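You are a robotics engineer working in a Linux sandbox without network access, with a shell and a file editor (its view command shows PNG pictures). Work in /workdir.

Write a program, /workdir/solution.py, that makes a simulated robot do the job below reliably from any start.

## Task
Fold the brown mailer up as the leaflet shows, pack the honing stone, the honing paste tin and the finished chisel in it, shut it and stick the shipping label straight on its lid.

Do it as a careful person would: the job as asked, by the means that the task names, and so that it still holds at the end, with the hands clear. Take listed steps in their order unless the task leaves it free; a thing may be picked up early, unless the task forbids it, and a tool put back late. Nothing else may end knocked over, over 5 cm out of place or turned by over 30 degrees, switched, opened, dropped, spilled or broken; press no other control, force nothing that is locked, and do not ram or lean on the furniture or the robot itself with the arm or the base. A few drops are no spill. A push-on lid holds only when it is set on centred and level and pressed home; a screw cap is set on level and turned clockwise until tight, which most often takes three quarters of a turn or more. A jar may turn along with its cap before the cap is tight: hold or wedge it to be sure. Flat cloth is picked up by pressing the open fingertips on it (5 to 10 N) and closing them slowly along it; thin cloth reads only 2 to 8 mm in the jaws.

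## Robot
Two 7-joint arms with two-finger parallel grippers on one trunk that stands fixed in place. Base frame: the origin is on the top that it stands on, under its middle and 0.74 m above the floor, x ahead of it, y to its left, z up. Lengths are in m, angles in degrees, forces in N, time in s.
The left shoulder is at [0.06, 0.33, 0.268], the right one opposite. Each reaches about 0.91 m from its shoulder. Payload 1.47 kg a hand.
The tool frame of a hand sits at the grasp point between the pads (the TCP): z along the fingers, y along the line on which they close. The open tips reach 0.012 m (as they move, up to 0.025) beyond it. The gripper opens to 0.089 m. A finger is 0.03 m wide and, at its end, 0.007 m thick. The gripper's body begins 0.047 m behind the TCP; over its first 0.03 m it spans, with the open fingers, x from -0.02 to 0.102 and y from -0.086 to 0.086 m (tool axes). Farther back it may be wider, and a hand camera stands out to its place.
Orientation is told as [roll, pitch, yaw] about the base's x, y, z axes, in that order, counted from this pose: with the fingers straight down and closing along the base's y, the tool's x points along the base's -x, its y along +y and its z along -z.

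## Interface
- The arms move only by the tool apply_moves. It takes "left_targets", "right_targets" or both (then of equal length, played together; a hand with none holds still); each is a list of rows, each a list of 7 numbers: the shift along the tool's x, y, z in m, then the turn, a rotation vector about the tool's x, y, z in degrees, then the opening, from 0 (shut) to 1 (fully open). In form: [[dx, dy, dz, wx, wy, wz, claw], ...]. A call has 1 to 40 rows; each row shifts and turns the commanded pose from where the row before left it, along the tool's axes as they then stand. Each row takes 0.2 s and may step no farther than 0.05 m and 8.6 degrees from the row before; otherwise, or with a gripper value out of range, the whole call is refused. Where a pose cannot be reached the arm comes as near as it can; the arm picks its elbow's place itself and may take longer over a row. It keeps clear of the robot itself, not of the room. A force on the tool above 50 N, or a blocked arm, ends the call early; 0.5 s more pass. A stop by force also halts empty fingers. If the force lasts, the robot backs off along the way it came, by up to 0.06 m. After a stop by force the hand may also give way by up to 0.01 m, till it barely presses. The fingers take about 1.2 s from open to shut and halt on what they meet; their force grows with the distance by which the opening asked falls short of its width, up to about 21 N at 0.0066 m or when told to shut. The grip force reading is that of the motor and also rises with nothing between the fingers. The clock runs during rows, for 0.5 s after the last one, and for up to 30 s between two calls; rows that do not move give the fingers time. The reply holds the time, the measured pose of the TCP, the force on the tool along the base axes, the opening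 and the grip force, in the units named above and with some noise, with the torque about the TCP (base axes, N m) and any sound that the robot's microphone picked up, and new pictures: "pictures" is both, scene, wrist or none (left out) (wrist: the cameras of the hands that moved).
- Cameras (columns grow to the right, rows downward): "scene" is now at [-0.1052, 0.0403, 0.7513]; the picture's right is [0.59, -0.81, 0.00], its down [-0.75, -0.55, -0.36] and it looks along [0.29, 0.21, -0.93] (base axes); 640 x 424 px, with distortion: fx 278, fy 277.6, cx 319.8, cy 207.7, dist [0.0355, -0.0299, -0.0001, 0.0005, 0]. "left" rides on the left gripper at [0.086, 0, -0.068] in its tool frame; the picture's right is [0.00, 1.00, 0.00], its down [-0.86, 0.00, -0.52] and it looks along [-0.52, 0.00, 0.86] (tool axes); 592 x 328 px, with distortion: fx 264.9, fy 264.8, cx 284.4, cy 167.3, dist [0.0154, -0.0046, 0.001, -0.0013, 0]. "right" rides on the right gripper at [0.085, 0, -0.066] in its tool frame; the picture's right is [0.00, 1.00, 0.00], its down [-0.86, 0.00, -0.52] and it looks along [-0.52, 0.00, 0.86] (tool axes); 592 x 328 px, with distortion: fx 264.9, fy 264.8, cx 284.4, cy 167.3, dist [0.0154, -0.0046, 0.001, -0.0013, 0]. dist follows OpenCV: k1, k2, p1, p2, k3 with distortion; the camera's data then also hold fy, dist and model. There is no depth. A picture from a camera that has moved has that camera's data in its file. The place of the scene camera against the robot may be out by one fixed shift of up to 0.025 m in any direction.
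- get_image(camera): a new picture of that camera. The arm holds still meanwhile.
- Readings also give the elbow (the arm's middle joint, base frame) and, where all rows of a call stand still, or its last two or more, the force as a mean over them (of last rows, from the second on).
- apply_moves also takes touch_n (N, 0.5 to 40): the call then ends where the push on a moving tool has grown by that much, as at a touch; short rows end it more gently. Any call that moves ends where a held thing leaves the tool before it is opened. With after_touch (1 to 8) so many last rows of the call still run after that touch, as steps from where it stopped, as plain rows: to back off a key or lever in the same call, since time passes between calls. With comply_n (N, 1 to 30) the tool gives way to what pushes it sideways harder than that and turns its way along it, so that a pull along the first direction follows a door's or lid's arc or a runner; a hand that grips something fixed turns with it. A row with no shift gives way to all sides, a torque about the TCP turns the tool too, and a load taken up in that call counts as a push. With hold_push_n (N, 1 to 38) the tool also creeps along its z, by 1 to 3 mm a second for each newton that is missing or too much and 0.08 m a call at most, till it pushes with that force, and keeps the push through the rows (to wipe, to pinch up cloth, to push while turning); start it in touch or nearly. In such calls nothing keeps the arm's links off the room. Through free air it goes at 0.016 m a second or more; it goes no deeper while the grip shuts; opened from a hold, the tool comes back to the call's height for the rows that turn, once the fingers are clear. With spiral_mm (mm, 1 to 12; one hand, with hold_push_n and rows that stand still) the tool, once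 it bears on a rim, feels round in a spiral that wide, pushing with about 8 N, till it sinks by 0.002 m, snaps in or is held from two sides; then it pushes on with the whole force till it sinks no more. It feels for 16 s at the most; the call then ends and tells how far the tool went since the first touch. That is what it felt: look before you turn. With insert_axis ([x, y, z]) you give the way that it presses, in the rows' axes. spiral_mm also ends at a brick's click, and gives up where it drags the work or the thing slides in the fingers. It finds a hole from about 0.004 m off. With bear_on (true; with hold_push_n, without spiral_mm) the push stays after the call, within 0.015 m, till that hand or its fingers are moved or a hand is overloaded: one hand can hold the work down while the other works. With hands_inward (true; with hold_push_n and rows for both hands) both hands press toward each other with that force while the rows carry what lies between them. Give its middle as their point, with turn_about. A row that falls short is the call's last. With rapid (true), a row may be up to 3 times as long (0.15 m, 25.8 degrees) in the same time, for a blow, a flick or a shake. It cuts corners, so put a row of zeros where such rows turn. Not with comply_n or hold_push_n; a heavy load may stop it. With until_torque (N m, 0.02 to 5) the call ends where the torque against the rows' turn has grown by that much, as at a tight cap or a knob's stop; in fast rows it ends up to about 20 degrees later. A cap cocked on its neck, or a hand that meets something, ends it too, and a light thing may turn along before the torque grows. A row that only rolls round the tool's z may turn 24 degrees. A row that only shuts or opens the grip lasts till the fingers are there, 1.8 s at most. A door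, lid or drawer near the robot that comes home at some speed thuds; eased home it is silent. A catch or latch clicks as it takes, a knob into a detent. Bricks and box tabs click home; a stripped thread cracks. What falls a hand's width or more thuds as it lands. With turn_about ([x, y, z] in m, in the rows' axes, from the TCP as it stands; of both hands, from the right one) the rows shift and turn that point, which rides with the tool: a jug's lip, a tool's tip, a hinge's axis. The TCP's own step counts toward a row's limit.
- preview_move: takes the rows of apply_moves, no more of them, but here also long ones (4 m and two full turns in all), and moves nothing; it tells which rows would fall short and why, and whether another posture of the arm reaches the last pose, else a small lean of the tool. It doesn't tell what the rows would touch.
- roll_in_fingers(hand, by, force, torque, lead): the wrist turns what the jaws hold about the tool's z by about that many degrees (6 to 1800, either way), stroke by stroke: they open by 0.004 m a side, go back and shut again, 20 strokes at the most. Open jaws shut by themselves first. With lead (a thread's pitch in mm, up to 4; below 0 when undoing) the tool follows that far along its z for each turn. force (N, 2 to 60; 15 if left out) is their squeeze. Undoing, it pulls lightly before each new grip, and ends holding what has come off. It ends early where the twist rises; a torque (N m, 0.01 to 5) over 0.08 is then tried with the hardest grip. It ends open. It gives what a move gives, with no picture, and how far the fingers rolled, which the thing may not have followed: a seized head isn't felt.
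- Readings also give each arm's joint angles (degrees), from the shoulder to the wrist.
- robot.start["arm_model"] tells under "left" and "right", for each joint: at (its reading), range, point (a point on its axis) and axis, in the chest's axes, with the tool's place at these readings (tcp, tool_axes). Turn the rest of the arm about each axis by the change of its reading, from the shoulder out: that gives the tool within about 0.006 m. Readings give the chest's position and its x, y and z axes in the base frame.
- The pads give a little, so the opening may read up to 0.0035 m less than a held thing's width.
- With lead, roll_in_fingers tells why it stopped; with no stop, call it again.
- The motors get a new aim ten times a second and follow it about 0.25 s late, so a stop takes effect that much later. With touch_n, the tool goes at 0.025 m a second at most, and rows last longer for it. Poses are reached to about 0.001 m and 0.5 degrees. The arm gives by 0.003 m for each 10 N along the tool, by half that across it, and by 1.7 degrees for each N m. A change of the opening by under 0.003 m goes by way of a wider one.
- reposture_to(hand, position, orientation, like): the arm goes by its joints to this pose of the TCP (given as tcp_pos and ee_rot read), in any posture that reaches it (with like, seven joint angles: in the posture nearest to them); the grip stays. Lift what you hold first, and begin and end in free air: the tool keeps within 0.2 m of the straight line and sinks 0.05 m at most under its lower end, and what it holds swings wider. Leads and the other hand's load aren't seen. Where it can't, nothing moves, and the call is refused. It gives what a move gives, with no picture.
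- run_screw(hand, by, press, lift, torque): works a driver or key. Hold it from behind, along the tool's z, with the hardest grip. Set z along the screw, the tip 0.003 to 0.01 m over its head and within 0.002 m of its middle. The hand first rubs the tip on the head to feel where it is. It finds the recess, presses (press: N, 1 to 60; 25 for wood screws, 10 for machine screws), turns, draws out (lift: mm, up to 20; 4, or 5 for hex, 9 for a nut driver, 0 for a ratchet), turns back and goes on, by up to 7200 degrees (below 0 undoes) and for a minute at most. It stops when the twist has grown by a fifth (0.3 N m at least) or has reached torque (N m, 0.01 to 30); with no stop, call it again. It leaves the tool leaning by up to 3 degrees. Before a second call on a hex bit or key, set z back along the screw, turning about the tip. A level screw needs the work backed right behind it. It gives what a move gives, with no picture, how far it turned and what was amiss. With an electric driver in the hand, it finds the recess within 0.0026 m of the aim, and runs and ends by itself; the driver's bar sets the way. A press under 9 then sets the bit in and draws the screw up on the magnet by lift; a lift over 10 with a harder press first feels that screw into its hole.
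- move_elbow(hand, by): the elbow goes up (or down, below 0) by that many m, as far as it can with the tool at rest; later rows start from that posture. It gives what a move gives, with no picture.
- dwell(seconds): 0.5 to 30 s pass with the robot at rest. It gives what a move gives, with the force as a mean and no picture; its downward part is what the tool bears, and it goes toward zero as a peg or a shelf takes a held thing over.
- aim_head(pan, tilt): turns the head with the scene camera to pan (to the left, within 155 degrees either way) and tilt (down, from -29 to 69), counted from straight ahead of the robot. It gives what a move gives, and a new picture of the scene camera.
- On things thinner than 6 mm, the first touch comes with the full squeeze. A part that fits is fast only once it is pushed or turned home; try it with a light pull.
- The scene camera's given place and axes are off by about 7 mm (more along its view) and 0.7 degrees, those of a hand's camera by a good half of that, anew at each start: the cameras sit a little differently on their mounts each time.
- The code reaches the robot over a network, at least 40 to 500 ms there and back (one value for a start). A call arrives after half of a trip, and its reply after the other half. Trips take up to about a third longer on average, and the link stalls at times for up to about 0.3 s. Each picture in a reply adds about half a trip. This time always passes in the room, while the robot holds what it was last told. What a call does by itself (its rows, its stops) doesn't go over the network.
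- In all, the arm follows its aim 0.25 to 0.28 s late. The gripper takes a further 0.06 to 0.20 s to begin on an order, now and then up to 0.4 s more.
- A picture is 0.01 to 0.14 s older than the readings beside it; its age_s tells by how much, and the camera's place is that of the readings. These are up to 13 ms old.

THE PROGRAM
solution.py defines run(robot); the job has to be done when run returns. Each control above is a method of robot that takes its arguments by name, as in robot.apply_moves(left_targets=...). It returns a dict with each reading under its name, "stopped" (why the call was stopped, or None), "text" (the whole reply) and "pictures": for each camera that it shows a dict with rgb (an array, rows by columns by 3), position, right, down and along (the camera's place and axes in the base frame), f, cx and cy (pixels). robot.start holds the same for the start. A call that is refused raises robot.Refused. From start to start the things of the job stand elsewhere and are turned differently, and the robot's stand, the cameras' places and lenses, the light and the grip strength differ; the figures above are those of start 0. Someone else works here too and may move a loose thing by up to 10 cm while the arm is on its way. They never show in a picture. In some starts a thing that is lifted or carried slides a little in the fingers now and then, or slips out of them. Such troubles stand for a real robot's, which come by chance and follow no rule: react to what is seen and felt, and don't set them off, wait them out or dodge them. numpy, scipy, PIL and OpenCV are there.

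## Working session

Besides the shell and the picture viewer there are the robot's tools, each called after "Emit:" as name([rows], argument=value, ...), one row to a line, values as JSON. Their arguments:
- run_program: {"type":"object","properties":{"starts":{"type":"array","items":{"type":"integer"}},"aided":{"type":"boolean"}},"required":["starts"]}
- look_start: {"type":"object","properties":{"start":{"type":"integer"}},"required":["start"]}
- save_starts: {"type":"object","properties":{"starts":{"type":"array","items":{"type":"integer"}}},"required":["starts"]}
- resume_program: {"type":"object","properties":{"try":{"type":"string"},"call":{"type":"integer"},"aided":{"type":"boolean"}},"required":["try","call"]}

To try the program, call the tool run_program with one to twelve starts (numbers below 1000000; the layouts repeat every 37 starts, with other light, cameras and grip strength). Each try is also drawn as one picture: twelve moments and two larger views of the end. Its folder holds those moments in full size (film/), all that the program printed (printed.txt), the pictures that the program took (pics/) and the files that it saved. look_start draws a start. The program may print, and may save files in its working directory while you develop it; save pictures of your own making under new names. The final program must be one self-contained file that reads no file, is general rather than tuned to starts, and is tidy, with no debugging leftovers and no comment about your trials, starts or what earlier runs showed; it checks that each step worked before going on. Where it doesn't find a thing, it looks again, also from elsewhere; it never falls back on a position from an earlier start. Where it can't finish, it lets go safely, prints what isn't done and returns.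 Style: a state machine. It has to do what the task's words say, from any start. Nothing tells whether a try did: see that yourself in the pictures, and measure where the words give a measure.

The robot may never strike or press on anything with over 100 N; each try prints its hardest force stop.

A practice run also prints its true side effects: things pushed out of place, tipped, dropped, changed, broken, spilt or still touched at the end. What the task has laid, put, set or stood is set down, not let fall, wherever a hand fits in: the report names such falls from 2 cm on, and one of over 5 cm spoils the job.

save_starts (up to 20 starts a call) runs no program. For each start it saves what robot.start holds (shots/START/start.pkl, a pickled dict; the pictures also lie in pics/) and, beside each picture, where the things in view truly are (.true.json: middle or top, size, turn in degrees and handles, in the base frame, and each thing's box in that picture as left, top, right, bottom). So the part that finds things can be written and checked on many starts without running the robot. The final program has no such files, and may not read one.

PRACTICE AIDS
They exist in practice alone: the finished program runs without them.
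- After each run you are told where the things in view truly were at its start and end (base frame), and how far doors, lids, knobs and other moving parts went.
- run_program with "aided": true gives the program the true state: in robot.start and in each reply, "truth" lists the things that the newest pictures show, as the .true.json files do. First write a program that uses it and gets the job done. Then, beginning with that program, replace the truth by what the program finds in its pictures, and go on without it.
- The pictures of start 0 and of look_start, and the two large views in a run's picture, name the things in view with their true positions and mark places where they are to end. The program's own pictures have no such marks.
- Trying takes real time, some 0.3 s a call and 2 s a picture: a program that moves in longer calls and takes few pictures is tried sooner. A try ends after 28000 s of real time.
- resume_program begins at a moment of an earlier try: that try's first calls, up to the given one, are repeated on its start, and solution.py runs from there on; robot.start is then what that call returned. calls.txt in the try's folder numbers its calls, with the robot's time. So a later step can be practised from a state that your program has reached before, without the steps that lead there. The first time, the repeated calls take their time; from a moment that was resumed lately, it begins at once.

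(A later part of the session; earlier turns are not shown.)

```bash
cd /workdir && n=$(grep -n "STEP ('pack', 'finished chisel')" runs/075_start122/log.txt | head -1 | cut -d: -f1); sed -n "$n,602p" runs/075_start122/log.txt | grep -v get_image | sed -E "s/\{'.*\}\[.*\)\]//; s/\{.*\}\[\]//; s/ +/ /g" | cut -c1-330 | tail -38; sed -n "505,515p" runs/075_start73/log.txt | grep -v get_image | sed -E "s/\{'.*\}\[.*\)\]//; s/\{.*\}\[\]//; s/ +/ /g" | cut -c1-330
```

```text
STEP ('pack', 'finished chisel') after call 479
#480 806s withdraw:139<let_go:22 l[346. 132. 135.6] F=[-0.2, 0.3, 0.3] w=26.4 
#481 809s swing:172<travel:163 reposture_to l[414.3 322.9 307. ] F=[1.1, -1.0, 0.3] w=26.4 
#482 817s swing:172<travel:163 reposture_to r[ 137.2 -226.9 119.8] F=[0.2, 0.2, -0.6] w=36.5 
#483 819s travel:165<go:44 r[ 95.3 -227.7 76.4] F=[-0.1, -0.4, -0.1] w=48.6 
SPOT 66 finished chisel True [ 0.06 -0.226 0. ] 180 ('err', array([ 1., -0., -10.]), 0, 0)
#485 820s take:120<shift_aside:172 r[ 96. -227.4 75.6] F=[0.5, -0.2, -0.2] w=48.6 right hand out of reach, approached as far as the arm can: row 1 (row 1: the arm would meet the robot's body; short by 0.009 m and 0.0 degrees) | stops so far: 1 | stopped in row 1 (right hand): the arm was blocked (arm near the r
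WHERE ['pack:184', 'shift_aside:172', 'take:120', 'move:126', 'together:122'] (np.int64(5), np.int64(5), array([ 0.395, -0.001, 0.043, 0.011]), array([0, 0, 0, 1]))
trouble: a move ended early: stopped in row 1 (right hand): the arm was blocked (arm near the robot's body); the commanded pose is now the measured one
#486 821s withdraw:139<let_go:22 r[ 116.3 -228.4 95.8] F=[-0.7, -0.8, 0.3] w=48.6 stops so far: 1
#487 822s travel:158<stand_by:36 r[ 137.5 -229.1 119.2] F=[0.3, 0.2, 0.2] w=48.6 stops so far: 1
#488 828s swing:172<travel:163 reposture_to r[414.5 3.4 307.2] F=[0.9, -0.1, -0.9] w=48.6 stops so far: 1
LOOK 67 2.0s ( 2.9, 0.4, 0.1) -t:81/85 {} 
STEP ('pack', 'finished chisel') after call 491
#492 838s swing:172<travel:163 reposture_to r[ 139.9 -226.6 120.1] F=[-1.0, -0.1, -0.3] w=48.6 stops so far: 1
#493 839s travel:165<go:44 r[ 110.9 -227.4 91.7] F=[0.0, 0.7, -0.3] w=48.6 right hand out of reach, approached as far as the arm can: row 3 (row 3: the arm would meet the robot's body; short by 0.02 m and 0.0 degrees) | stops so far: 1
#494 841s swing:172<travel:163 reposture_to l[371.6 560.4 305.1] F=[1.4, 0.1, -0.5] w=26.4 stops so far: 1
#495 842s travel:158<go:48 r[ 142.7 -226.3 122.6] F=[0.6, 1.2, 0.0] w=48.6 stops so far: 1
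#496 843s swing:172<travel:163 reposture_to r[ 139.5 -226.8 119.8] F=[1.2, -0.3, -0.8] w=48.6 stops so far: 1
#497 844s travel:165<go:48 r[ 113.8 -228.8 95.7] F=[-0.3, 0.2, -0.8] w=48.6 right hand out of reach, approached as far as the arm can: row 3 (row 3: the arm would meet the robot's body; short by 0.025 m and 0.0 degrees) | stops so far: 1
#498 845s travel:158<go:49 r[ 146.3 -229.5 128.6] F=[0.9, 0.4, -1.0] w=48.6 stops so far: 1
#499 846s swing:172<travel:163 reposture_to r[ 139.6 -226.7 119.4] F=[-0.1, 1.4, 0.4] w=48.6 stops so far: 1
#500 848s travel:165<go:49 r[ 107.1 -226.4 86.7] F=[-0.1, -0.3, 0.4] w=48.6 right hand out of reach, approached as far as the arm can: row 3 (row 3: the arm would meet the robot's body; short by 0.014 m and 0.0 degrees) | stops so far: 1
#501 849s travel:158<stand_by:36 r[ 139.3 -227.2 118.7] F=[-0.3, 0.1, -1.1] w=48.6 stops so far: 1
#502 854s swing:172<travel:163 reposture_to r[417.7 3.8 307.3] F=[-0.9, -0.5, -0.4] w=48.6 stops so far: 1
#503 860s swing:172<travel:163 reposture_to l[272.9 137.2 216.4] F=[-0.8, 0.4, -0.9] w=26.4 stops so far: 1
#504 861s swing:172<travel:163 reposture_to l[271. 43.1 250.8] F=[0.1, 0.4, -0.2] w=26.4 stops so far: 1
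#505 863s swing:172<travel:163 reposture_to l[ 81.8 -69. 257. ] F=[0.0, -0.1, -0.5] w=26.4 stops so far: 1
#506 866s swing:172<travel:163 reposture_to l[ 97.4 -173.1 104. ] F=[0.3, -0.8, 0.3] w=26.4 stops so far: 1
#507 867s travel:165<go:44 l[ 96.4 -226. 78.1] F=[0.0, -0.8, 0.7] w=49.3 stops so far: 1
SPOT 68 finished chisel True [ 0.061 -0.226 0. ] 180 ('err', array([ 2., -0., -10.]), 0, 0)
#509 869s take:120<shift_aside:172 l[ 97.4 -226.4 65.5] F=[0.4, 0.0, 0.4] w=49.3 left hand out of reach, approached as far as the arm can: row 1 (row 1: the arm would meet the robot's body; short by 0.008 m and 0.0 degrees) | stops so far: 1
WHERE ['pack:184', 'shift_aside:172', 'take:120', 'move:126', 'together:122'] (np.int64(3), np.int64(5), array([0.018, 0. , 0.085, 0.129]), array([0, 0, 1, 1]))
trouble: a move ended early: out of reach
#510 870s withdraw:139<let_go:22 l[ 118.6 -226.4 86.9] F=[0.4, -0.4, -0.6] w=49.3 stops so far: 1
LOOK 57 1.9s ( 0.1,-0.4, 0.2) {} 
#431 849s set_grip:132<let_go:20 l[363.3 159.4 50.1] F=[-0.5, 0.6, -0.5] w=36.2 
#432 850s withdraw:139<let_go:22 l[359.9 186.7 113. ] F=[0.4, -0.2, -0.3] w=36.2 
#433 853s swing:172<travel:163 reposture_to l[409.1 279.2 307.5] F=[-0.4, 0.4, 0.4] w=36.2 
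#434 860s swing:172<travel:163 reposture_to r[ 131.8 -211. 141. ] F=[-0.7, -0.8, 0.4] w=53.0 
#435 861s travel:165<go:44 r[ 74.7 -220.2 80.7] F=[0.4, -0.5, -0.1] w=53.0 right hand out of reach, approached as far as the arm can: row 3 (row 3: the arm would meet the robot's body; short by 0.006 m and 0.0 degrees)
SPOT 58 honing stone True [ 0.057 -0.222 0. ] 8 ('err', array([-1., 0., -9.]), 0, 0)
#437 863s take:120<shift_aside:172 r[ 73.4 -220.5 78.5] F=[-0.2, 0.6, 0.0] w=53.0 right hand out of reach, approached as far as the arm can: row 1 (row 1: the arm would meet the robot's body; short by 0.022 m and 0.0 degrees)
WHERE ['pack:184', 'shift_aside:172', 'take:120', 'move:126', 'together:122'] (np.int64(5), np.int64(5), array([ 0.379, -0.001, 0.038, 0.003]), array([0, 1, 0, 1]))
trouble: a move ended early: out of reach
```

```bash
cd /workdir; ls; ls src tools; wc -l src/*.py; diff -r src /tmp/src_075 && echo same; ls resume.json 2>/dev/null
```

```text
__pycache__
dev.py
kin.py
lib0.py
lib1.py
pdata.py
pics
runs
shots
solution.py
src
start0
state
tools
v
src:
a_core.py
ab_arm.py
ac_rig.py
b_mailer.py
bb_vision.py
bc_things.py
c_paths.py
d_handling.py
e_fold.py
f_room.py
g_pack.py
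h_label.py
i_seeing.py
k_job.py

tools:
body.py
build.py
calls.py
draw.py
ev.py
fake.py
items.py
last.sh
layouts.py
lg.sh
mont.py
ov.py
part.sh
pic.py
plan.py
short.py
st.py
sub.py
   145 src/a_core.py
   142 src/ab_arm.py
   292 src/ac_rig.py
   135 src/b_mailer.py
   365 src/bb_vision.py
    87 src/bc_things.py
   197 src/c_paths.py
   101 src/d_handling.py
   304 src/e_fold.py
   212 src/f_room.py
   236 src/g_pack.py
   128 src/h_label.py
   166 src/i_seeing.py
   129 src/k_job.py
  2639 total
same
```

```bash
cd /workdir; cat src/g_pack.py
```

```text
# ---------------------------------------------------------------- packing and shutting

SIZES = {STONE: (0.1, 0.028, 0.017), TIN: (0.051, 0.051, 0.018), CHISEL: (0.17, 0.024, 0.02)}
BERTHS = {STONE: (0.004, -0.044), TIN: (-0.031, 0.032), CHISEL: (0.008, 0.0)}       # where their middles are set down
HANDLE = 0.025                      # from the chisel's middle back to where its handle is held
TIP_HEIGHT = 0.007                  # of the fingertips over the foot of what they hold


class Item:
    """One of the things to pack: the middle of its foot, and the heading of its length (the chisel's blade)."""

    def __init__(self, name, centre, facing):
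        self.name, self.centre, self.facing = name, vec(*centre), facing
        self.along, (self.length, self.width, self.height) = level(facing), SIZES[name]

    def points(self):
        rim = [self.width / 2 * level(a) for a in range(0, 360, 45)] if self.name == TIN else [
            x * self.length * self.along + y * self.width * np.cross(UP, self.along)
            for x in np.linspace(-0.5, 0.5, 9) for y in (-0.5, 0.5)]
        return self.centre + rim + self.height * UP

    def grip(self, camera, lean, spare=0.0):
        """A hand on it, with its camera toward that heading and leaning that way."""
        spot = self.centre - HANDLE * self.along * (self.name == CHISEL) - 0.008 * sin(lean) * level(camera)
        tip = spot + max(TIP_HEIGHT, 0.004 + 0.015 * sin(abs(lean))) * UP
        place, axes, snug = tip_at(tip, tool_axes(level(camera), level(camera), lean), self.width / SPAN)
        return place, axes, snug + spare

    def swing_to(self, moved_item):
        """The turn that tells this item from itself after a small move."""
        return 0.0 if self.name == TIN else wrap(moved_item.facing - self.facing, 180 if self.name == STONE else 360)

    def cameras(self):
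        return range(0, 360, 30) if self.name == TIN else (self.facing, self.facing + 180)


def crossing(hand, item):
    """The cost of reaching over to the other arm's side."""
    return 0.7 * max(0, -side_of(hand) * item.centre[1])


def berthed(box, name, facing):
    return Item(name, box.at(*BERTHS[name], CARD), box.facing + facing)


class Packing:
    """Puts the three things into the tray and shuts the lid."""

    def grip_costs(self, hand, waypoints, name, others=()):
        """How awkward each of these grips on that item is, among the rest."""
        about = self.rig.surroundings(self.feeder_points(), column(*SHOULDER[other(hand)][:2], 0.12, 0.45), *others)
        costs = np.min([self.awkwardness(hand, waypoints, about, 0.01, swivel)[0] + 0.002 * abs(swivel) for swivel in (0, 25, -25)], 0)
        rest = spatial.cKDTree(np.vstack([TRUNK] + [item.points() for item in self.items.values() if item.name != name]))
        fingers = hand_points(waypoints[0][2])[::3]
        return costs + [40 * max(0, 0.005 - rest.query(place + fingers @ axes.T)[0].min()) for place, axes, _ in waypoints]

    def plan_packing(self, item):
        """The ways to take an item straight to its berth, the best first: cost, hand, both grips and the berth."""
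        box, lean, options = self.box, 10 * (item.name == TIN), []
        for camera in item.cameras():
            for facing in (90, -90) if item.name == STONE else (90,):
                goal = berthed(box, item.name, facing)
                laid = box.facing if item.name == TIN else goal.facing + camera - item.facing
                options.append((item.grip(camera, lean, 0.28), goal.grip(laid, lean, 0.1), goal))
        plans = []
        for hand in HANDS:
            costs = self.grip_costs(hand, [option[0] for option in options], item.name, [box.points()])
            costs += self.awkwardness(hand, [option[1] for option in options], spatial.cKDTree(TRUNK), 0.004)[0]
            plans += [(cost + crossing(hand, item), hand, *option) for cost, option in zip(costs, options)]
        return sorted((plan for plan in plans if plan[0] < 0.5 + 0.3 * self.try_number), key=lambda plan: plan[0])

    def plan_shifting(self, item):
        """The same for taking it to a place where it is out of the way and easy to take up again."""
        options = [(camera, lean) for camera in item.cameras() for lean in (0, 15, -15, 28, -30, -45)]
        depots, trunk, plans = self.depots(item), self.rig.surroundings(), []
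        if not depots:
            raise Failed("there is no free place for the " + item.name)
        again = np.min([self.awkwardness(hand, [depot.grip(depot.facing + way, 0, 0.28) for depot in depots], trunk, 0.02)[0]
                        + [crossing(hand, depot) for depot in depots] for hand in HANDS for way in (0, 180)], axis=0)
        for hand in HANDS:
            costs = self.grip_costs(hand, [item.grip(*option, 0.28) for option in options], item.name, [self.standing_points()])
            costs += [0.004 * abs(lean) + crossing(hand, item) for _, lean in options]
            for choice in np.argsort(costs)[:2]:
                camera, lean = options[choice]
                laid = [depot.grip(depot.facing + camera - item.facing, lean, 0.15) for depot in depots]
                total = costs[choice] + again + self.awkwardness(hand, laid, trunk, 0.02)[0]
                total += [0.3 * np.linalg.norm(depot.centre - item.centre) + crossing(hand, depot) for depot in depots]
                plans.append((total.min(), hand, item.grip(camera, lean, 0.28), laid[total.argmin()], depots[total.argmin()]))
        return sorted(plans, key=lambda plan: plan[0])

    def hover(self, plans):
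        """Brings a hand over an item by the first of these plans that has a free way, and gives that plan."""
        for plan in plans[:4]:
            _, hand, grip, *_ = plan
            self.stand_by(other(hand))
            try:
                self.reach(hand, "air", [moved(grip, 0.045 * UP), grip], back=0.03)
                return plan
            except NoWay:
                continue
        raise NoWay("no hand gets at an item")

    def take(self, name, planner):
        """Takes an item up, following it if it is moved meanwhile. Gives the hand, and where hand and item are to go."""
        rig, hidden = self.rig, False
        for _ in range(6):
            if name not in self.items:
                break
            item = self.items[name]
            _, hand, (place, axes, grip), laid, goal = self.hover(planner(item))
            hidden = not hidden and not self.find(name, hand)       # one that shows only from afar is next taken by that
            if hidden or name not in self.items:
                continue
            seen = self.items[name]
            if np.linalg.norm(seen.centre - item.centre) > 0.015 or abs(item.swing_to(seen)) > 12:
                continue
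            place, axes = turned((place + seen.centre - item.centre, axes), seen.centre, turn(UP, item.swing_to(seen)))
            rig.move(hand, [(place + 0.024 * UP, axes)])
            if not rig.move(hand, [(place,)], step=0.005, touch_n=4):
                self.engage(hand, "air", grip, 0.05)
                rig.set_grip(hand, 0)
                if 0.012 < rig.width(hand) < item.width + 0.007:
                    self.engage(hand, name, grip, 0.05)
                    rig.load[hand] = (seen.points() - seen.height / 2 * UP - place) @ axes
                    self.taken = (place, axes, grip), self.items.pop(name)
                    self.note_obstacles()
                    rig.shift(hand, 0.035 * UP, carrying=True)
                    return hand, laid, goal
            self.let_go(hand)
            self.find(name, hand)
        raise Failed("the " + name + " could not be taken up")

    def lower(self, hand, height):
        """Lowers what a hand carries toward that height of the TCP. Tells how far above it something stopped it."""
        rig = self.rig
        for _ in range(2):
            left = rig.aim[hand][0][2] - height
            if left > 0.004:
                rig.shift(hand, -(left + 0.004) * UP, step=0.005, touch_n=4, carrying=True)
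        return rig.pose(hand)[0][2] - height

    def set_down(self, hand, waypoint, goal):
        """From right above: sets the item down at goal, allowing for how it has slid in the fingers."""
        rig, (place, axes, grip), ((taken_at, taken_axes, _), item) = self.rig, waypoint, self.taken
        shift, _, seen = self.slip(item.name, hand, (item.centre - taken_at) @ taken_axes, taken_axes.T @ turn(UP, item.facing), self.snap(hand))
        if seen and abs(shift[0]) > 0.004:
            rig.shift(hand, -(axes @ shift) * vec(1, 1, 0), carrying=True)
        above = rig.aim[hand]
        if self.lower(hand, place[2]) > 0.025:
            rig.move(hand, [above], carrying=True)
            raise Failed("the " + item.name + " met something on its way down")
        rig.set_grip(hand, grip)
        rig.load[hand] = np.zeros((0, 3))
        self.engage(hand, "air", back=0.02)
        self.items[goal.name] = goal
        rig.shift(hand, 0.04 * UP, step=0.02)

    def put_back(self, hand):
        """Sets what a hand still carries down where it came from, or else right below."""
        waypoint, item = self.taken
        if self.rig.width(hand) > 0.01:
            try:
                self.go(hand, (waypoint[0] + 0.035 * UP, waypoint[1], 0), [waypoint], carrying=True)
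                self.set_down(hand, waypoint, item)
            except Failed:
                if self.rig.width(hand) > 0.01 and self.holds(hand, item.name):
                    self.lower(hand, waypoint[0][2])

    def shift_aside(self, name):
        hand, laid, goal = self.take(name, self.plan_shifting)
        self.go(hand, (laid[0] + 0.035 * UP, laid[1], 0), [laid], carrying=True)
        self.set_down(hand, laid, goal)
        self.find(name, hand)

    def pack(self, name):
        rig = self.rig
        self.bring("finish")
        self.stand_by(*self.busy)
        try:
            hand, (place, axes, grip), goal = self.take(name, self.plan_packing)
        except NoWay:
            return self.shift_aside(name)
        forward = (0.04 - BERTHS[name][0]) * self.box.x
        self.go(hand, (place + forward + 0.085 * UP, axes, 0), [(place,)], carrying=True)
        rig.move(hand, [(place + 0.08 * UP,)], step=0.03, carrying=True)
        self.set_down(hand, (place, axes, grip), goal)
        rig.move(hand, [(place + forward + 0.08 * UP,)])
        self.find(name, hand)
        return self.look()

    def push_stone_back(self):
        """Makes room for the chisel."""
        rig, box = self.rig, self.box
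        hand = next(iter(self.busy), near_hand(box.centre[1]))
        y, axes = self.packed[STONE][1] + 0.004, tool_axes(box.x)
        self.stand_by(other(hand))
        self.reach(hand, "air", [tip_at(box.at(x, y, z), axes, 0.3) for x, z in ((0.039, 0.09), (-0.014, 0.01))], back=0.02)
        rig.move(hand, [tip_at(box.at(0.039, y, 0.03), axes, 0.3)])
        rig.move(hand, [tip_at(box.at(x, y, 0.01), axes, 0.3) for x in (0.039, -0.014)], step=0.012)
        rig.move(hand, [tip_at(box.at(x, y, z), axes, 0.3) for x, z in ((-0.005, 0.012), (0.035, 0.09))])
        self.find(STONE, hand)

    def shut(self):
        """One fingertip leads the tuck down behind the front wall; the other comes to bear on the lid and takes it home."""
        if self.box.folds["lid"] < 20:
            self.bring("finish")
        rig, side = self.rig, self.places["finish"][1]
        hand, stop = near_hand(side), near_hand(-side)
        self.stand_by(hand, stop)
        box = self.look()
        way = lowering_path(box, side)
        self.reach(hand, "tuck", [*way, on_lid(box, side, 0, 12, 0.65)])
        rig.move(hand, way, step=0.025)
        lowered = {"back": 86, "lid": max(38, box.folds["lid"] + 12), "tuck": 76}
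        box = self.look(lowered)
        self.reach(stop, "back wall", [backstop(box, -side, 0.02), backstop(box, -side, 0)], back=0.08)
        self.engage(hand, "tuck")
        rig.move(stop, [backstop(box, -side, 0)], step=0.006)
        box = self.look()
        for spare in (0.004, 0.007, 0.01):
            way = entering_path(box.folded(lowered), side, spare)
            rig.move(hand, way[1 if spare < 0.005 else 8:11], step=0.02)
            if not rig.move(hand, way[11:], step=0.01, touch_n=8):
                break
        else:
            rig.move(hand, way[10::-1] + lowering_path(box, side)[:1], step=0.02)
            raise Failed("the tuck met the front wall")
        rig.move(hand, [on_lid(box, side, *at) for at in keyframes([(20, 28, 0.47), (18, 18, 0.65), (10, 14, 0.65)], 7)], step=0.01)
        rig.move(hand, [on_lid(box, side, -4, 12, 0.65)], step=0.004, touch_n=14)
        self.let_go(hand)
        rig.move(stop, [backstop(box, -side, 0.015)])
        self.box = box.folded(SHUT)
        self.stand_by(stop, hand)
        self.look({name: SHUT[name] for name in ("back", "lid", "tuck")})
```

```bash
cd /workdir; cat src/ab_arm.py src/ac_rig.py
```

```text
# ---------------------------------------------------------------- the arms

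def column(x, y, radius, top):
    return np.array([(x + radius * cos(a), y + radius * sin(a), z)
                     for a in range(0, 360, 30) for z in np.arange(0, top, 0.025)])


TRUNK = np.vstack([column(-0.014, 0, 0.055, 0.6)] + [column(*SHOULDER[hand][:2], 0.063, 0.33) for hand in HANDS])
LEAFLET = np.array([(-0.52 - 0.4 * z, y, z) for y in np.arange(-0.5, 0.51, 0.04) for z in np.arange(0, 0.3, 0.04)])
BACK_PANEL = -0.71                  # these two are counted from the table's front edge
HAND_BALLS, UPPER_ARM_BALLS = 16, 6


def trunk_gap(points):
    """How far points are from the feet of the mast and the arms, as seen from above."""
    feet = np.array([(-0.014, 0, 0.055), (*SHOULDER["left"][:2], 0.063), (*SHOULDER["right"][:2], 0.063)])
    return (np.linalg.norm(points[..., None, :2] - feet[:, :2], axis=-1) - feet[:, 2]).min(-1)


def hand_balls(grip):
    """Balls that enclose a hand: centre in its tool frame and radius."""
    half = grip * SPAN / 2
    pairs = [(0, half + 0.004, 0.012, 0.017), (0, half + 0.009, -0.015, 0.017), (0, half + 0.035, -0.045, 0.02),
             (0, 0.022, -0.07, 0.038), (0, 0.018, -0.125, 0.04)]
    return np.array(pairs + [(x, -y, z, r) for x, y, z, r in pairs]
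                    + [(-0.04, 0, -0.1, 0.027), (0.094, 0, -0.082, 0.03), (0.06, 0, -0.105, 0.015),
                       (0, 0, -0.175, 0.045), (0, 0, -0.225, 0.045), (0, 0, -0.262, 0.045)])


def balls_gap(first, second):
    """The least distance between two sets of balls, each (centres, radii), for every posture."""
    (a, radii), (b, other_radii) = first, second
    squares = (a * a).sum(-1)[..., :, None] + (b * b).sum(-1)[..., None, :] - 2 * a @ np.swapaxes(b, -1, -2)
    return (np.sqrt(np.abs(squares)) - radii[:, None] - other_radii).min((-2, -1))


class Arm:
    """The joints of one arm, from the robot's model of it. Angles are in radians, many postures at a time."""

    def __init__(self, hand, start):
        model, chest = start["arm_model"][hand], vec(*start["chest position"])
        self.hand, self.zero, self.limits = hand, np.radians(model["at"]), np.radians(model["range"])
        self.tool = np.c_[np.vstack([model["tool_axes"], model["tcp"] + chest]), (0, 0, 0, 1)]
        self.first_axis, self.links = unit(model["axis"][0]), []
        for point, axis in zip(model["point"] + chest, map(unit, model["axis"])):
            twist = np.vstack([np.c_[np.cross(np.eye(3), axis), np.cross(point, axis)], np.zeros(4)]).T
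            self.links.append(np.vstack([twist, twist @ twist, (*point, 1), (*axis, 0)]))

    def chain(self, joints):
        """The tool's place and axes, and a point and the direction of each joint's axis."""
        changes = np.ascontiguousarray((joints - self.zero).T)
        frames, lines = np.eye(3, 4)[..., None] + np.zeros(len(joints)), []
        for link, sine, versine in zip(self.links, np.sin(changes), 1 - np.cos(changes)):
            terms = link @ frames
            frames = frames + sine * terms[:, :4] + versine * terms[:, 4:8]
            lines.append(terms[:, 8:])
        tool = (self.tool @ frames).transpose(2, 0, 1)
        return tool[..., 3], tool[..., :3], *np.transpose(lines, (2, 3, 0, 1))

    def step(self, joints, positions, axes, free):
        """The least change of the joints toward these poses, as the robot picks it, and how far off they were."""
        at, now, points, directions = self.chain(joints)
        error = np.hstack([positions - at, 0.15 * np.cross(now, axes, axis=-2).sum(-1)])
        jacobian = np.concatenate([np.cross(directions, at[:, None] - points), 0.3 * directions], 2) * np.asarray(free)[..., None]
        change = (jacobian @ np.linalg.solve(jacobian.transpose(0, 2, 1) @ jacobian + 1e-4 * np.eye(6), error[..., None]))[..., 0]
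        return change / np.maximum(1, np.abs(change).max(1, keepdims=True) / 0.5), np.linalg.norm(error, axis=1)

    def follow(self, joints, poses):
        """From each of these postures: it and those that the arm goes through on the poses, and which poses it reaches."""
        postures, reached = [joints], []
        for position, axes, *_ in poses:
            for _ in range(8):
                change, off = self.step(joints, position[None], axes[None], np.ones(7))
                free = (joints + change > self.limits[:, 0]) & (joints + change < self.limits[:, 1])
                if not free.all():
                    change = self.step(joints, position[None], axes[None], free)[0]
                joints = np.clip(joints + change, *self.limits.T)
                if off.max() < 0.004:
                    break
            postures.append(joints)
            reached.append(off < 0.004)
        return np.stack(postures, 1), np.stack(reached, 1)

    def natural(self, positions, axes, swivel=0.0):
        """The elbow-up postures for these poses, with the upper arm turned by swivel, and how far each falls short."""
        knees = positions - 0.247 * axes[..., 2] - SHOULDER[self.hand]
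        joints = np.tile(np.radians(vec(0, -10, 0, 120, 0, 70, 0)), (len(positions), 1))
        joints[:, 2] = np.radians(swivel)
        joints[:, 0] = np.arctan2(knees[:, 1], knees[:, 0]) * self.first_axis[2] - joints[:, 2]
        for number in range(11):
            if number < 5:
                _, now, _, directions = self.chain(joints)
                joints[:, 6] += np.arctan2((np.cross(now, axes, axis=-2).sum(-1) * directions[:, 6]).sum(1),
                                           (now * axes)[..., :2].sum((1, 2)))
            change, off = self.step(joints, positions, axes, vec(1, 1, 0, 1, 1, 1, 1))
            joints += change
            joints[:, :6] = np.clip(joints[:, :6], *self.limits[:6].T)
        joints[:, 6] = wrap(joints[:, 6], 2 * np.pi)
        return joints, off

    def sample(self, ends, count):
        """Postures with the hand somewhere about and above its places in these two, the nearer ones first."""
        chance, (places, axes) = np.random.default_rng(0), self.chain(ends)[:2]
        scatter, part = np.linspace(0.3, 1, count)[:, None], np.clip(chance.uniform(-0.6, 1.6, (count, 1)), 0, 1)
        places = places[0] + (places[1] - places[0]) * part + scatter * chance.normal((0.04, 0, 0.08), 0.13, (count, 3))
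        places[:, 2] = np.clip(places[:, 2], 0.06, 0.4)
        leans = Rotation.from_rotvec(scatter * chance.normal(0, 0.3, (count, 3))).as_matrix()
        joints = self.natural(places, leans @ axes[part[:, 0].round().astype(int)], chance.normal(0, 15, count))[0]
        joints[:, 6] = np.interp(chance.uniform(-0.7, 1.7, count), (0, 1), ends[:, 6])
        return joints

    def stops(self, first, last):
        """The postures to stop at on the straight way, so that the hand's path bows little between them."""
        places = self.chain(np.linspace(first, last, 12))[0]
        bow = np.linalg.norm(places - np.linspace(places[0], places[-1], 12), axis=1).max()
        if bow < 0.14 and places[:, 2].min() > places[[0, -1], 2].min() - 0.03:
            return [last]
        return self.stops(first, (first + last) / 2) + self.stops((first + last) / 2, last)

    def balls(self, joints, grip):
        """Balls (centres, radii) that enclose the hand, then the arm from its wrist up to its shoulder."""
        at, axes, points, directions = self.chain(joints)
        shoulder, arm_end, elbow, wrist = points[:, 1], points[:, 2], points[:, 3], points[:, 4]
        forearm, aside = side_of(self.hand) * directions[:, 4], side_of(self.hand) * directions[:, 5]
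        links = [(wrist, 0.05), (wrist + 0.05 * aside, 0.042), (wrist + 0.05 * aside + 0.07 * forearm, 0.035)]
        links += [(wrist + back * forearm, 0.05) for back in (0.14, 0.21, 0.27, 0.33)]
        links += [(elbow + side * 0.045 * directions[:, 3], 0.06) for side in (1, -1)]
        links += [(shoulder + (arm_end - shoulder) * part, 0.06) for part in (0.8, 0.55, 0.3)]
        links += [(shoulder + side * 0.055 * directions[:, 1], 0.06) for side in (1, -1)]
        links += [(shoulder + (arm_end - shoulder) * 0.25 - side_of(self.hand) * 0.07 * directions[:, 1], 0.05)]
        hand = hand_balls(grip)
        centres = np.concatenate([at[:, None] + hand[:, :3] @ axes.transpose(0, 2, 1), np.stack([c for c, _ in links], 1)], 1)
        return centres, np.r_[hand[:, 3], [radius for _, radius in links]]

    def ease(self, joints, balls, edge):
        """How far postures are from the back panel and the table, from folding up the arm and from its stops."""
        centres, radii = balls[0][:, HAND_BALLS:], balls[1][HAND_BALLS:]
        stops = np.minimum(joints - self.limits[:, 0], self.limits[:, 1] - joints).min(1)
        return np.min([(centres[..., 0] - radii).min(1) - edge - BACK_PANEL, (centres[..., 2] - radii).min(1) - 0.04,
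                       2 * np.linalg.norm(centres[:, 0] - SHOULDER[self.hand], axis=1) - 0.344, 0.25 * stops - 0.01], axis=0)


# ---------------------------------------------------------------- moving

MARGINS = vec(0.035, 0.02, 0.018, 0.0)          # that an arm keeps in free air: see Rig.gaps
TIGHT_MARGINS = vec(0.012, 0.008, 0.004, -0.008)        # where there is no way with those
JOINT_WEIGHTS = vec(30, 30, 20, 25, 15, 15, 6)   # steps to the radian, when a way is looked over
LEAST_GAPS = vec(-0.012, -1, -0.018, -0.02)     # and at its work; the balls are larger than the arm


def rows_of(start, waypoints, step, swing):
    """One pose per row. A waypoint is (position, axes, grip); what is left out or None stays."""
    (position, axes, grip), poses = start, []
    for waypoint in waypoints:
        given = (*waypoint, None, None)[:3]
        goal, goal_axes, grip = (old if new is None else new for new, old in zip(given, (position, axes, grip)))
        spin = Rotation.from_matrix(axes.T @ goal_axes).as_rotvec()
        rows = max(np.linalg.norm(goal - position) / step, np.degrees(np.linalg.norm(spin)) / swing)
        rows = max(1, int(np.ceil(rows - 1e-6)))
        for part in np.arange(1, rows + 1) / rows:
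            poses.append((position + (goal - position) * part, axes @ Rotation.from_rotvec(spin * part).as_matrix(), grip))
        position, axes = goal, goal_axes
    return poses


class Rig:
    """The robot, with the commanded pose of each hand kept in the base frame."""

    def __init__(self, robot):
        self.robot = robot
        self.reply = robot.start
        self.arms = {hand: Arm(hand, robot.start) for hand in HANDS}
        self.aim, self.grip = {}, {}
        self.loaded = set()         # hands whose commanded pose has crept away in a force-controlled move
        self.load = {hand: np.zeros((0, 3)) for hand in HANDS}      # points of what a hand carries, in its tool frame
        self.edge = 0.5             # of the table, ahead of the robot
        self.clicks = 0             # heard so far
        self.keep_off()
        for hand in HANDS:
            self.resync(hand)
            self.grip[hand] = float(np.clip(self.width(hand) / SPAN, 0, 1))

    def call(self, name, **arguments):
        reply = getattr(self.robot, name)(**arguments)
        self.clicks += str(reply.get("heard")).count("click")
        self.reply = {**self.reply, **reply}
        return self.reply

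    def pose(self, hand):
        axes = Rotation.from_euler("xyz", self.reply[hand + "_ee_rot"], degrees=True).as_matrix()
        return vec(*self.reply[hand + "_tcp_pos"]), axes @ HOME_AXES

    def joints(self, hand):
        return np.radians(self.reply[hand + "_joint angles"])

    def balls(self, hand):
        return self.arms[hand].balls(self.joints(hand)[None], self.width(hand) / SPAN)

    def width(self, hand):
        return self.reply[hand + "_gripper_width"]

    def force(self, hand):
        return vec(*self.reply[hand + "_wrist_force"])

    def tip(self, hand, side=None):
        position, axes = self.pose(hand)
        return position + tip_offset(axes, self.width(hand) / SPAN, side)

    def resync(self, hand):
        self.aim[hand] = self.pose(hand)

    def play(self, paths, step=0.045, swing=8.4, carrying=False, **options):
        """Runs waypoints for one or both hands. Returns why the move ended early, or None.
        Card that slips off the fingers ends it only when they are carrying."""
        plans = {hand: rows_of((*self.aim[hand], self.grip[hand]), path, step, swing) for hand, path in paths.items()}
        length = max(len(plan) for plan in plans.values())
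        for hand, plan in plans.items():
            self.check(hand, plan)
        for plan in plans.values():
            plan += plan[-1:] * (length - len(plan))
        for first in range(0, length, 40):
            targets = {}
            for hand, plan in plans.items():
                rows = targets[hand + "_targets"] = []
                for goal, goal_axes, grip in plan[first:first + 40]:
                    position, axes = self.aim[hand]
                    spin = np.degrees(Rotation.from_matrix(axes.T @ goal_axes).as_rotvec())
                    rows.append([float(v) for v in (*(axes.T @ (goal - position)), *spin, grip)])
                    self.aim[hand], self.grip[hand] = (goal, goal_axes), grip
            reply = self.call("apply_moves", **targets, **options)
            short = np.array(re.findall(r"short by ([\d.]+) m and ([\d.]+) degrees", reply["text"]), float).reshape(-1, 2)
            reason = reply["stopped"] or ("out of reach" if (short > (0.006, 6)).any() else None)
            for hand in plans:
                if "hold_push_n" in options:
                    self.loaded.add(hand)
                if reason or len(short) or hand in self.loaded:
                    self.resync(hand)
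                if "hold_push_n" not in options:
                    self.loaded.discard(hand)
            if reason and "held thing left" in reason and not carrying:
                row = re.search(r"row (\d+)", reason)
                rest = first + int(row[1]) - 1 if row else min(first + 40, length) - 1
                return self.play({hand: plan[rest:] for hand, plan in plans.items()}, step, swing, **options)
            if reason:
                return reason
        return None

    def check(self, hand, poses):
        """Refuses poses on which the arm would come to harm."""
        postures, reached = self.arms[hand].follow(self.joints(hand)[None], poses)
        if not reached.all():
            raise NoWay("a pose is out of the " + hand + " arm's reach")
        gaps = self.gaps(hand, postures[0], poses[-1][2])
        if (gaps.min(0) < np.minimum(gaps[0] - 0.004, LEAST_GAPS)).any():
            self.why = gaps[0], gaps.min(0)  #DEBUG
            raise NoWay("the " + hand + " arm has no room for a move")

    def together(self, paths, **options):
        """As play, where nothing but a touch that was asked for may end the move. Tells whether one did."""
        reason = self.play(paths, **options)
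        if reason and "changed by as much as was asked" not in reason:
            raise (NoWay if reason == "out of reach" else Failed)("a move ended early: " + reason)
        return bool(reason)

    def move(self, hand, waypoints, **options):
        return self.together({hand: waypoints}, **options)

    def shift(self, hand, by, grip=None, **options):
        return self.move(hand, [(self.aim[hand][0] + by, None, grip)], **options)

    def set_grip(self, hand, grip):
        return self.move(hand, [(None, None, grip)])

    def withdraw(self, hand, by):
        """Draws a hand back along its fingers, or as nearly so as the arm can."""
        back = -self.aim[hand][1][:, 2]
        for direction, part in ((back, 1), (back + UP, 1), (UP, 1), (back, 0.5), (UP, 0.5)):
            try:
                return self.shift(hand, part * by * unit(direction))
            except NoWay:
                continue
        return None

    def travel(self, hand, goal, then=(), carrying=False, margins=MARGINS):
        """Brings a hand to goal through free air, in a posture from which it can go on along the waypoints then."""
        start = (*self.aim[hand], self.grip[hand])
        goal = rows_of(start, [goal], 9, 360)[-1]
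        lifted, first = self.clear_of(hand, self.joints(hand), start)
        for posture in self.postures_for(hand, goal, then):
            hover, last = self.clear_of(hand, posture, goal)
            way = carrying and self.way_between(hand, first, last, margins, self.edge - 0.015)
            way = way or self.way_between(hand, first, last, margins)
            if way is not None:
                break
        else:
            raise NoWay("no free way was found for the " + hand + " hand")
        if lifted is not start:
            self.move(hand, [lifted], carrying=carrying)
        way = np.vstack([self.arms[hand].stops(a, b) for a, b in zip(way, way[1:])])
        places, axes = self.arms[hand].chain(way)[:2]
        places[-1], axes[-1] = hover[:2]
        for posture, pose in zip(way, zip(places, axes)):
            self.swing(hand, posture, pose, carrying)
        if hover is not goal or goal[2] != start[2]:
            self.move(hand, [hover, goal], carrying=carrying)

    def swing(self, hand, posture, pose, carrying):
        """Goes straight to a posture, joint by joint; where the robot will not, the hand takes that way in rows."""
        orientation = Rotation.from_matrix(pose[1] @ HOME_AXES).as_euler("xyz", degrees=True)
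        for _ in range(2):
            try:
                reason = self.call("reposture_to", hand=hand, position=pose[0].tolist(), orientation=orientation.tolist(),
                                   like=np.degrees(posture).tolist())["stopped"]
            except self.robot.Refused:
                places, axes = self.arms[hand].chain(np.linspace(self.joints(hand), posture, 16)[1:-1])[:2]
                self.move(hand, [*zip(places, axes), pose], carrying=carrying)
                return
            self.loaded.discard(hand)
            self.aim[hand] = self.pose(hand) if reason else pose
            if not reason:
                return
            if carrying or "held thing left" not in reason:
                break
        raise Failed("a move ended early: " + reason)

    def postures_for(self, hand, goal, then):
        """The postures in which the arm can take a pose and the waypoints after it; the roomiest first."""
        arm, swivels = self.arms[hand], vec(0, 25, -25, 50, -50)
        joints, off = arm.natural(np.tile(goal[0], (5, 1)), np.tile(goal[1], (5, 1, 1)), swivels)
        postures, reached = arm.follow(joints, [goal] + rows_of(goal, then, 0.06, 15))
        gaps = np.array([self.gaps(hand, row[1:], goal[2]).min(0) for row in postures])
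        room = np.minimum(gaps - MARGINS, 0.02)[:, [0, 2, 3]].sum(1) - 0.0001 * np.abs(swivels)
        fit = reached.all(1) & (off < 0.003) & (gaps >= LEAST_GAPS + 0.004).all(1)
        self.why = fit.sum(), reached.all(1).sum(), gaps[room.argmax()].round(3), self.gaps(hand, postures[room.argmax(), 1:], goal[2]).argmin(0)  #DEBUG
        return [postures[k, 1] for k in np.argsort(-room) if fit[k]][:2]

    def clear_of(self, hand, posture, pose):
        """The nearest pose above or behind this one in which the hand has room all round, and its posture."""
        options = []
        for direction in (UP, -pose[1][:, 2], unit(UP + 2 * side_of(hand) * EY)):
            poses = [pose] + [(pose[0] + by * direction, *pose[1:]) for by in np.arange(0.015, 0.22, 0.015)]
            (postures,), (reached,) = self.arms[hand].follow(posture[None], poses)
            gaps = np.minimum(*(self.gaps(hand, postures[1:], grip) for grip in (pose[2], self.grip[hand])))
            fit = np.logical_and.accumulate(reached & (gaps >= np.minimum(gaps[0] - 0.002, LEAST_GAPS + 0.004)).all(1))
            room = np.where(fit, np.minimum(gaps - MARGINS, 0.005) @ vec(0.5, 1, 0.5, 0) - 0.0004 * np.arange(len(gaps)), -1)
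            end = room.argmax()
            options.append((room[end] + 3 * gaps[:end + 1, 1].min(), poses[end], postures[end + 1]))
        return max(options, key=lambda option: option[0])[1:]

    def way_between(self, hand, first, last, margins, bound=np.inf):
        """Postures from first to last, with room for the arm on the straight way from each to the next, and with the
        hand no farther ahead than bound; or None. Trees of such ways are grown from both ends till they meet."""
        arm, ends = self.arms[hand], np.array([first, last])
        end_places, end_gaps = arm.chain(ends)[0], self.gaps(hand, ends, self.grip[hand])

        def farthest(a, b):
            """How far the arm gets on the way from a to b."""
            postures = np.linspace(a, b, int(np.abs(b - a) @ JOINT_WEIGHTS) + 3)
            places = arm.chain(postures)[0]
            away = 0.15 * np.linalg.norm(places[:, None] - end_places, axis=2)
            needed = np.minimum(margins, (end_gaps - 0.005 + away[..., None]).min(1))
            free = (self.gaps(hand, postures, self.grip[hand]) >= needed).all(1)
            free &= places[:, 0] < max(bound, end_places[:, 0].max() + 0.01)
            return b if free.all() else postures[max(0, free.argmin() - 3)]

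        def grow(tree, toward):
            branch = tree[np.linalg.norm((np.array([way[-1] for way in tree]) - toward) * JOINT_WEIGHTS, axis=1).argmin()]
            end = farthest(branch[-1], toward)
            if np.abs(end - branch[-1]).max() < 0.05 and end is not toward:
                return branch
            tree.append(branch + [end])
            return tree[-1]

        if farthest(first, last) is last:
            return [first, last]
        trees = [[first]], [[last]]
        for number, posture in enumerate(arm.sample(ends, 400)):
            way = grow(trees[number % 2], posture)
            rest = grow(trees[1 - number % 2], way[-1])
            if rest[-1] is way[-1]:
                way = (way + rest[-2::-1])[::-1 if number % 2 else 1]
                for at in range(len(way)):
                    seen = (k for k in range(len(way) - 1, at + 1, -1) if farthest(way[at], way[k]) is way[k])
                    del way[at + 1:next(seen, at + 1)]
                return way
        return None

    def lift_elbow(self, hand):
        """Brings up an elbow that has sunk to one side, while the hand stays."""
        arm, (position, axes) = self.arms[hand], self.pose(hand)
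        postures = np.vstack([self.joints(hand), arm.natural(position[None], axes[None])[0]])
        sunk = np.diff(arm.chain(postures)[2][:, 3, 2])[0]
        gaps = self.gaps(hand, postures, self.grip[hand])
        if sunk > 0.008 and (gaps[1] > np.minimum(gaps[0], MARGINS) - 0.002).all():
            self.call("move_elbow", hand=hand, by=float(sunk))

    def gaps(self, hand, postures, grip):
        """For each posture, as in MARGINS: the arm's distance from the other one, the hand's and the arm's from what
        stands about, and its ease."""
        arm = self.arms[hand]
        centres, radii = balls = arm.balls(postures, grip)
        places, axes = arm.chain(postures)[:2]
        centres = np.concatenate([places[:, None] + self.load[hand] @ axes.transpose(0, 2, 1), centres], 1)
        radii, split = np.r_[np.full(len(self.load[hand]), 0.015), radii], len(self.load[hand]) + HAND_BALLS
        about = self.obstacles.query(centres[:, :-UPPER_ARM_BALLS], distance_upper_bound=0.15)[0]
        about = np.minimum(about, centres[:, :-UPPER_ARM_BALLS, 2]) - radii[:-UPPER_ARM_BALLS]
        hard = self.hard.query(balls[0][:, :HAND_BALLS], distance_upper_bound=0.15)[0] - balls[1][:HAND_BALLS] - 0.008
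        return np.stack([balls_gap((centres, radii), self.balls(other(hand))), about[:, :split].min(1),
                         np.c_[about[:, split:], hard].min(1), arm.ease(postures, balls, self.edge)], 1)

    def surroundings(self, *point_sets):
        return spatial.cKDTree(np.vstack([TRUNK, LEAFLET + self.edge * EX, *point_sets]))

    def keep_off(self, *point_sets, hard=np.zeros((0, 3))):
        """Notes what stands about. A hand at its work may touch these, but not the hard one."""
        self.obstacles, self.hard = self.surroundings(*point_sets), spatial.cKDTree(hard)

    def push(self, hand, waypoints, direction, force, **options):
        """Runs waypoints while the hand keeps up a force along direction."""
        axis = [float(v) for v in self.aim[hand][1].T @ unit(direction)]
        return self.move(hand, waypoints, hold_push_n=force, insert_axis=axis, **options)

    def press(self, hand, force, bias=0.0):
        """From just above a surface: down to the touch, then a push that lasts while the other hand works.
        The arm pushes askew at first; that is taken out, but for the sideways force bias."""
        if not self.shift(hand, -0.03 * UP, touch_n=4, step=0.005):
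            raise Failed("nothing was felt under the holding hand")
        self.push(hand, STILL * 3, -UP, force / 2, bear_on=True)
        for ahead, wanted in ((1.7, 0), (1, bias), (1, bias)):
            askew = ahead * self.force(hand) * vec(1, 1, 0) + wanted
            if ahead > 1 or np.linalg.norm(askew) > 2:
                self.push(hand, [(self.aim[hand][0] + 0.00055 * part * askew,) for part in (0.5, 1, 1)], -UP, force, bear_on=True)
```

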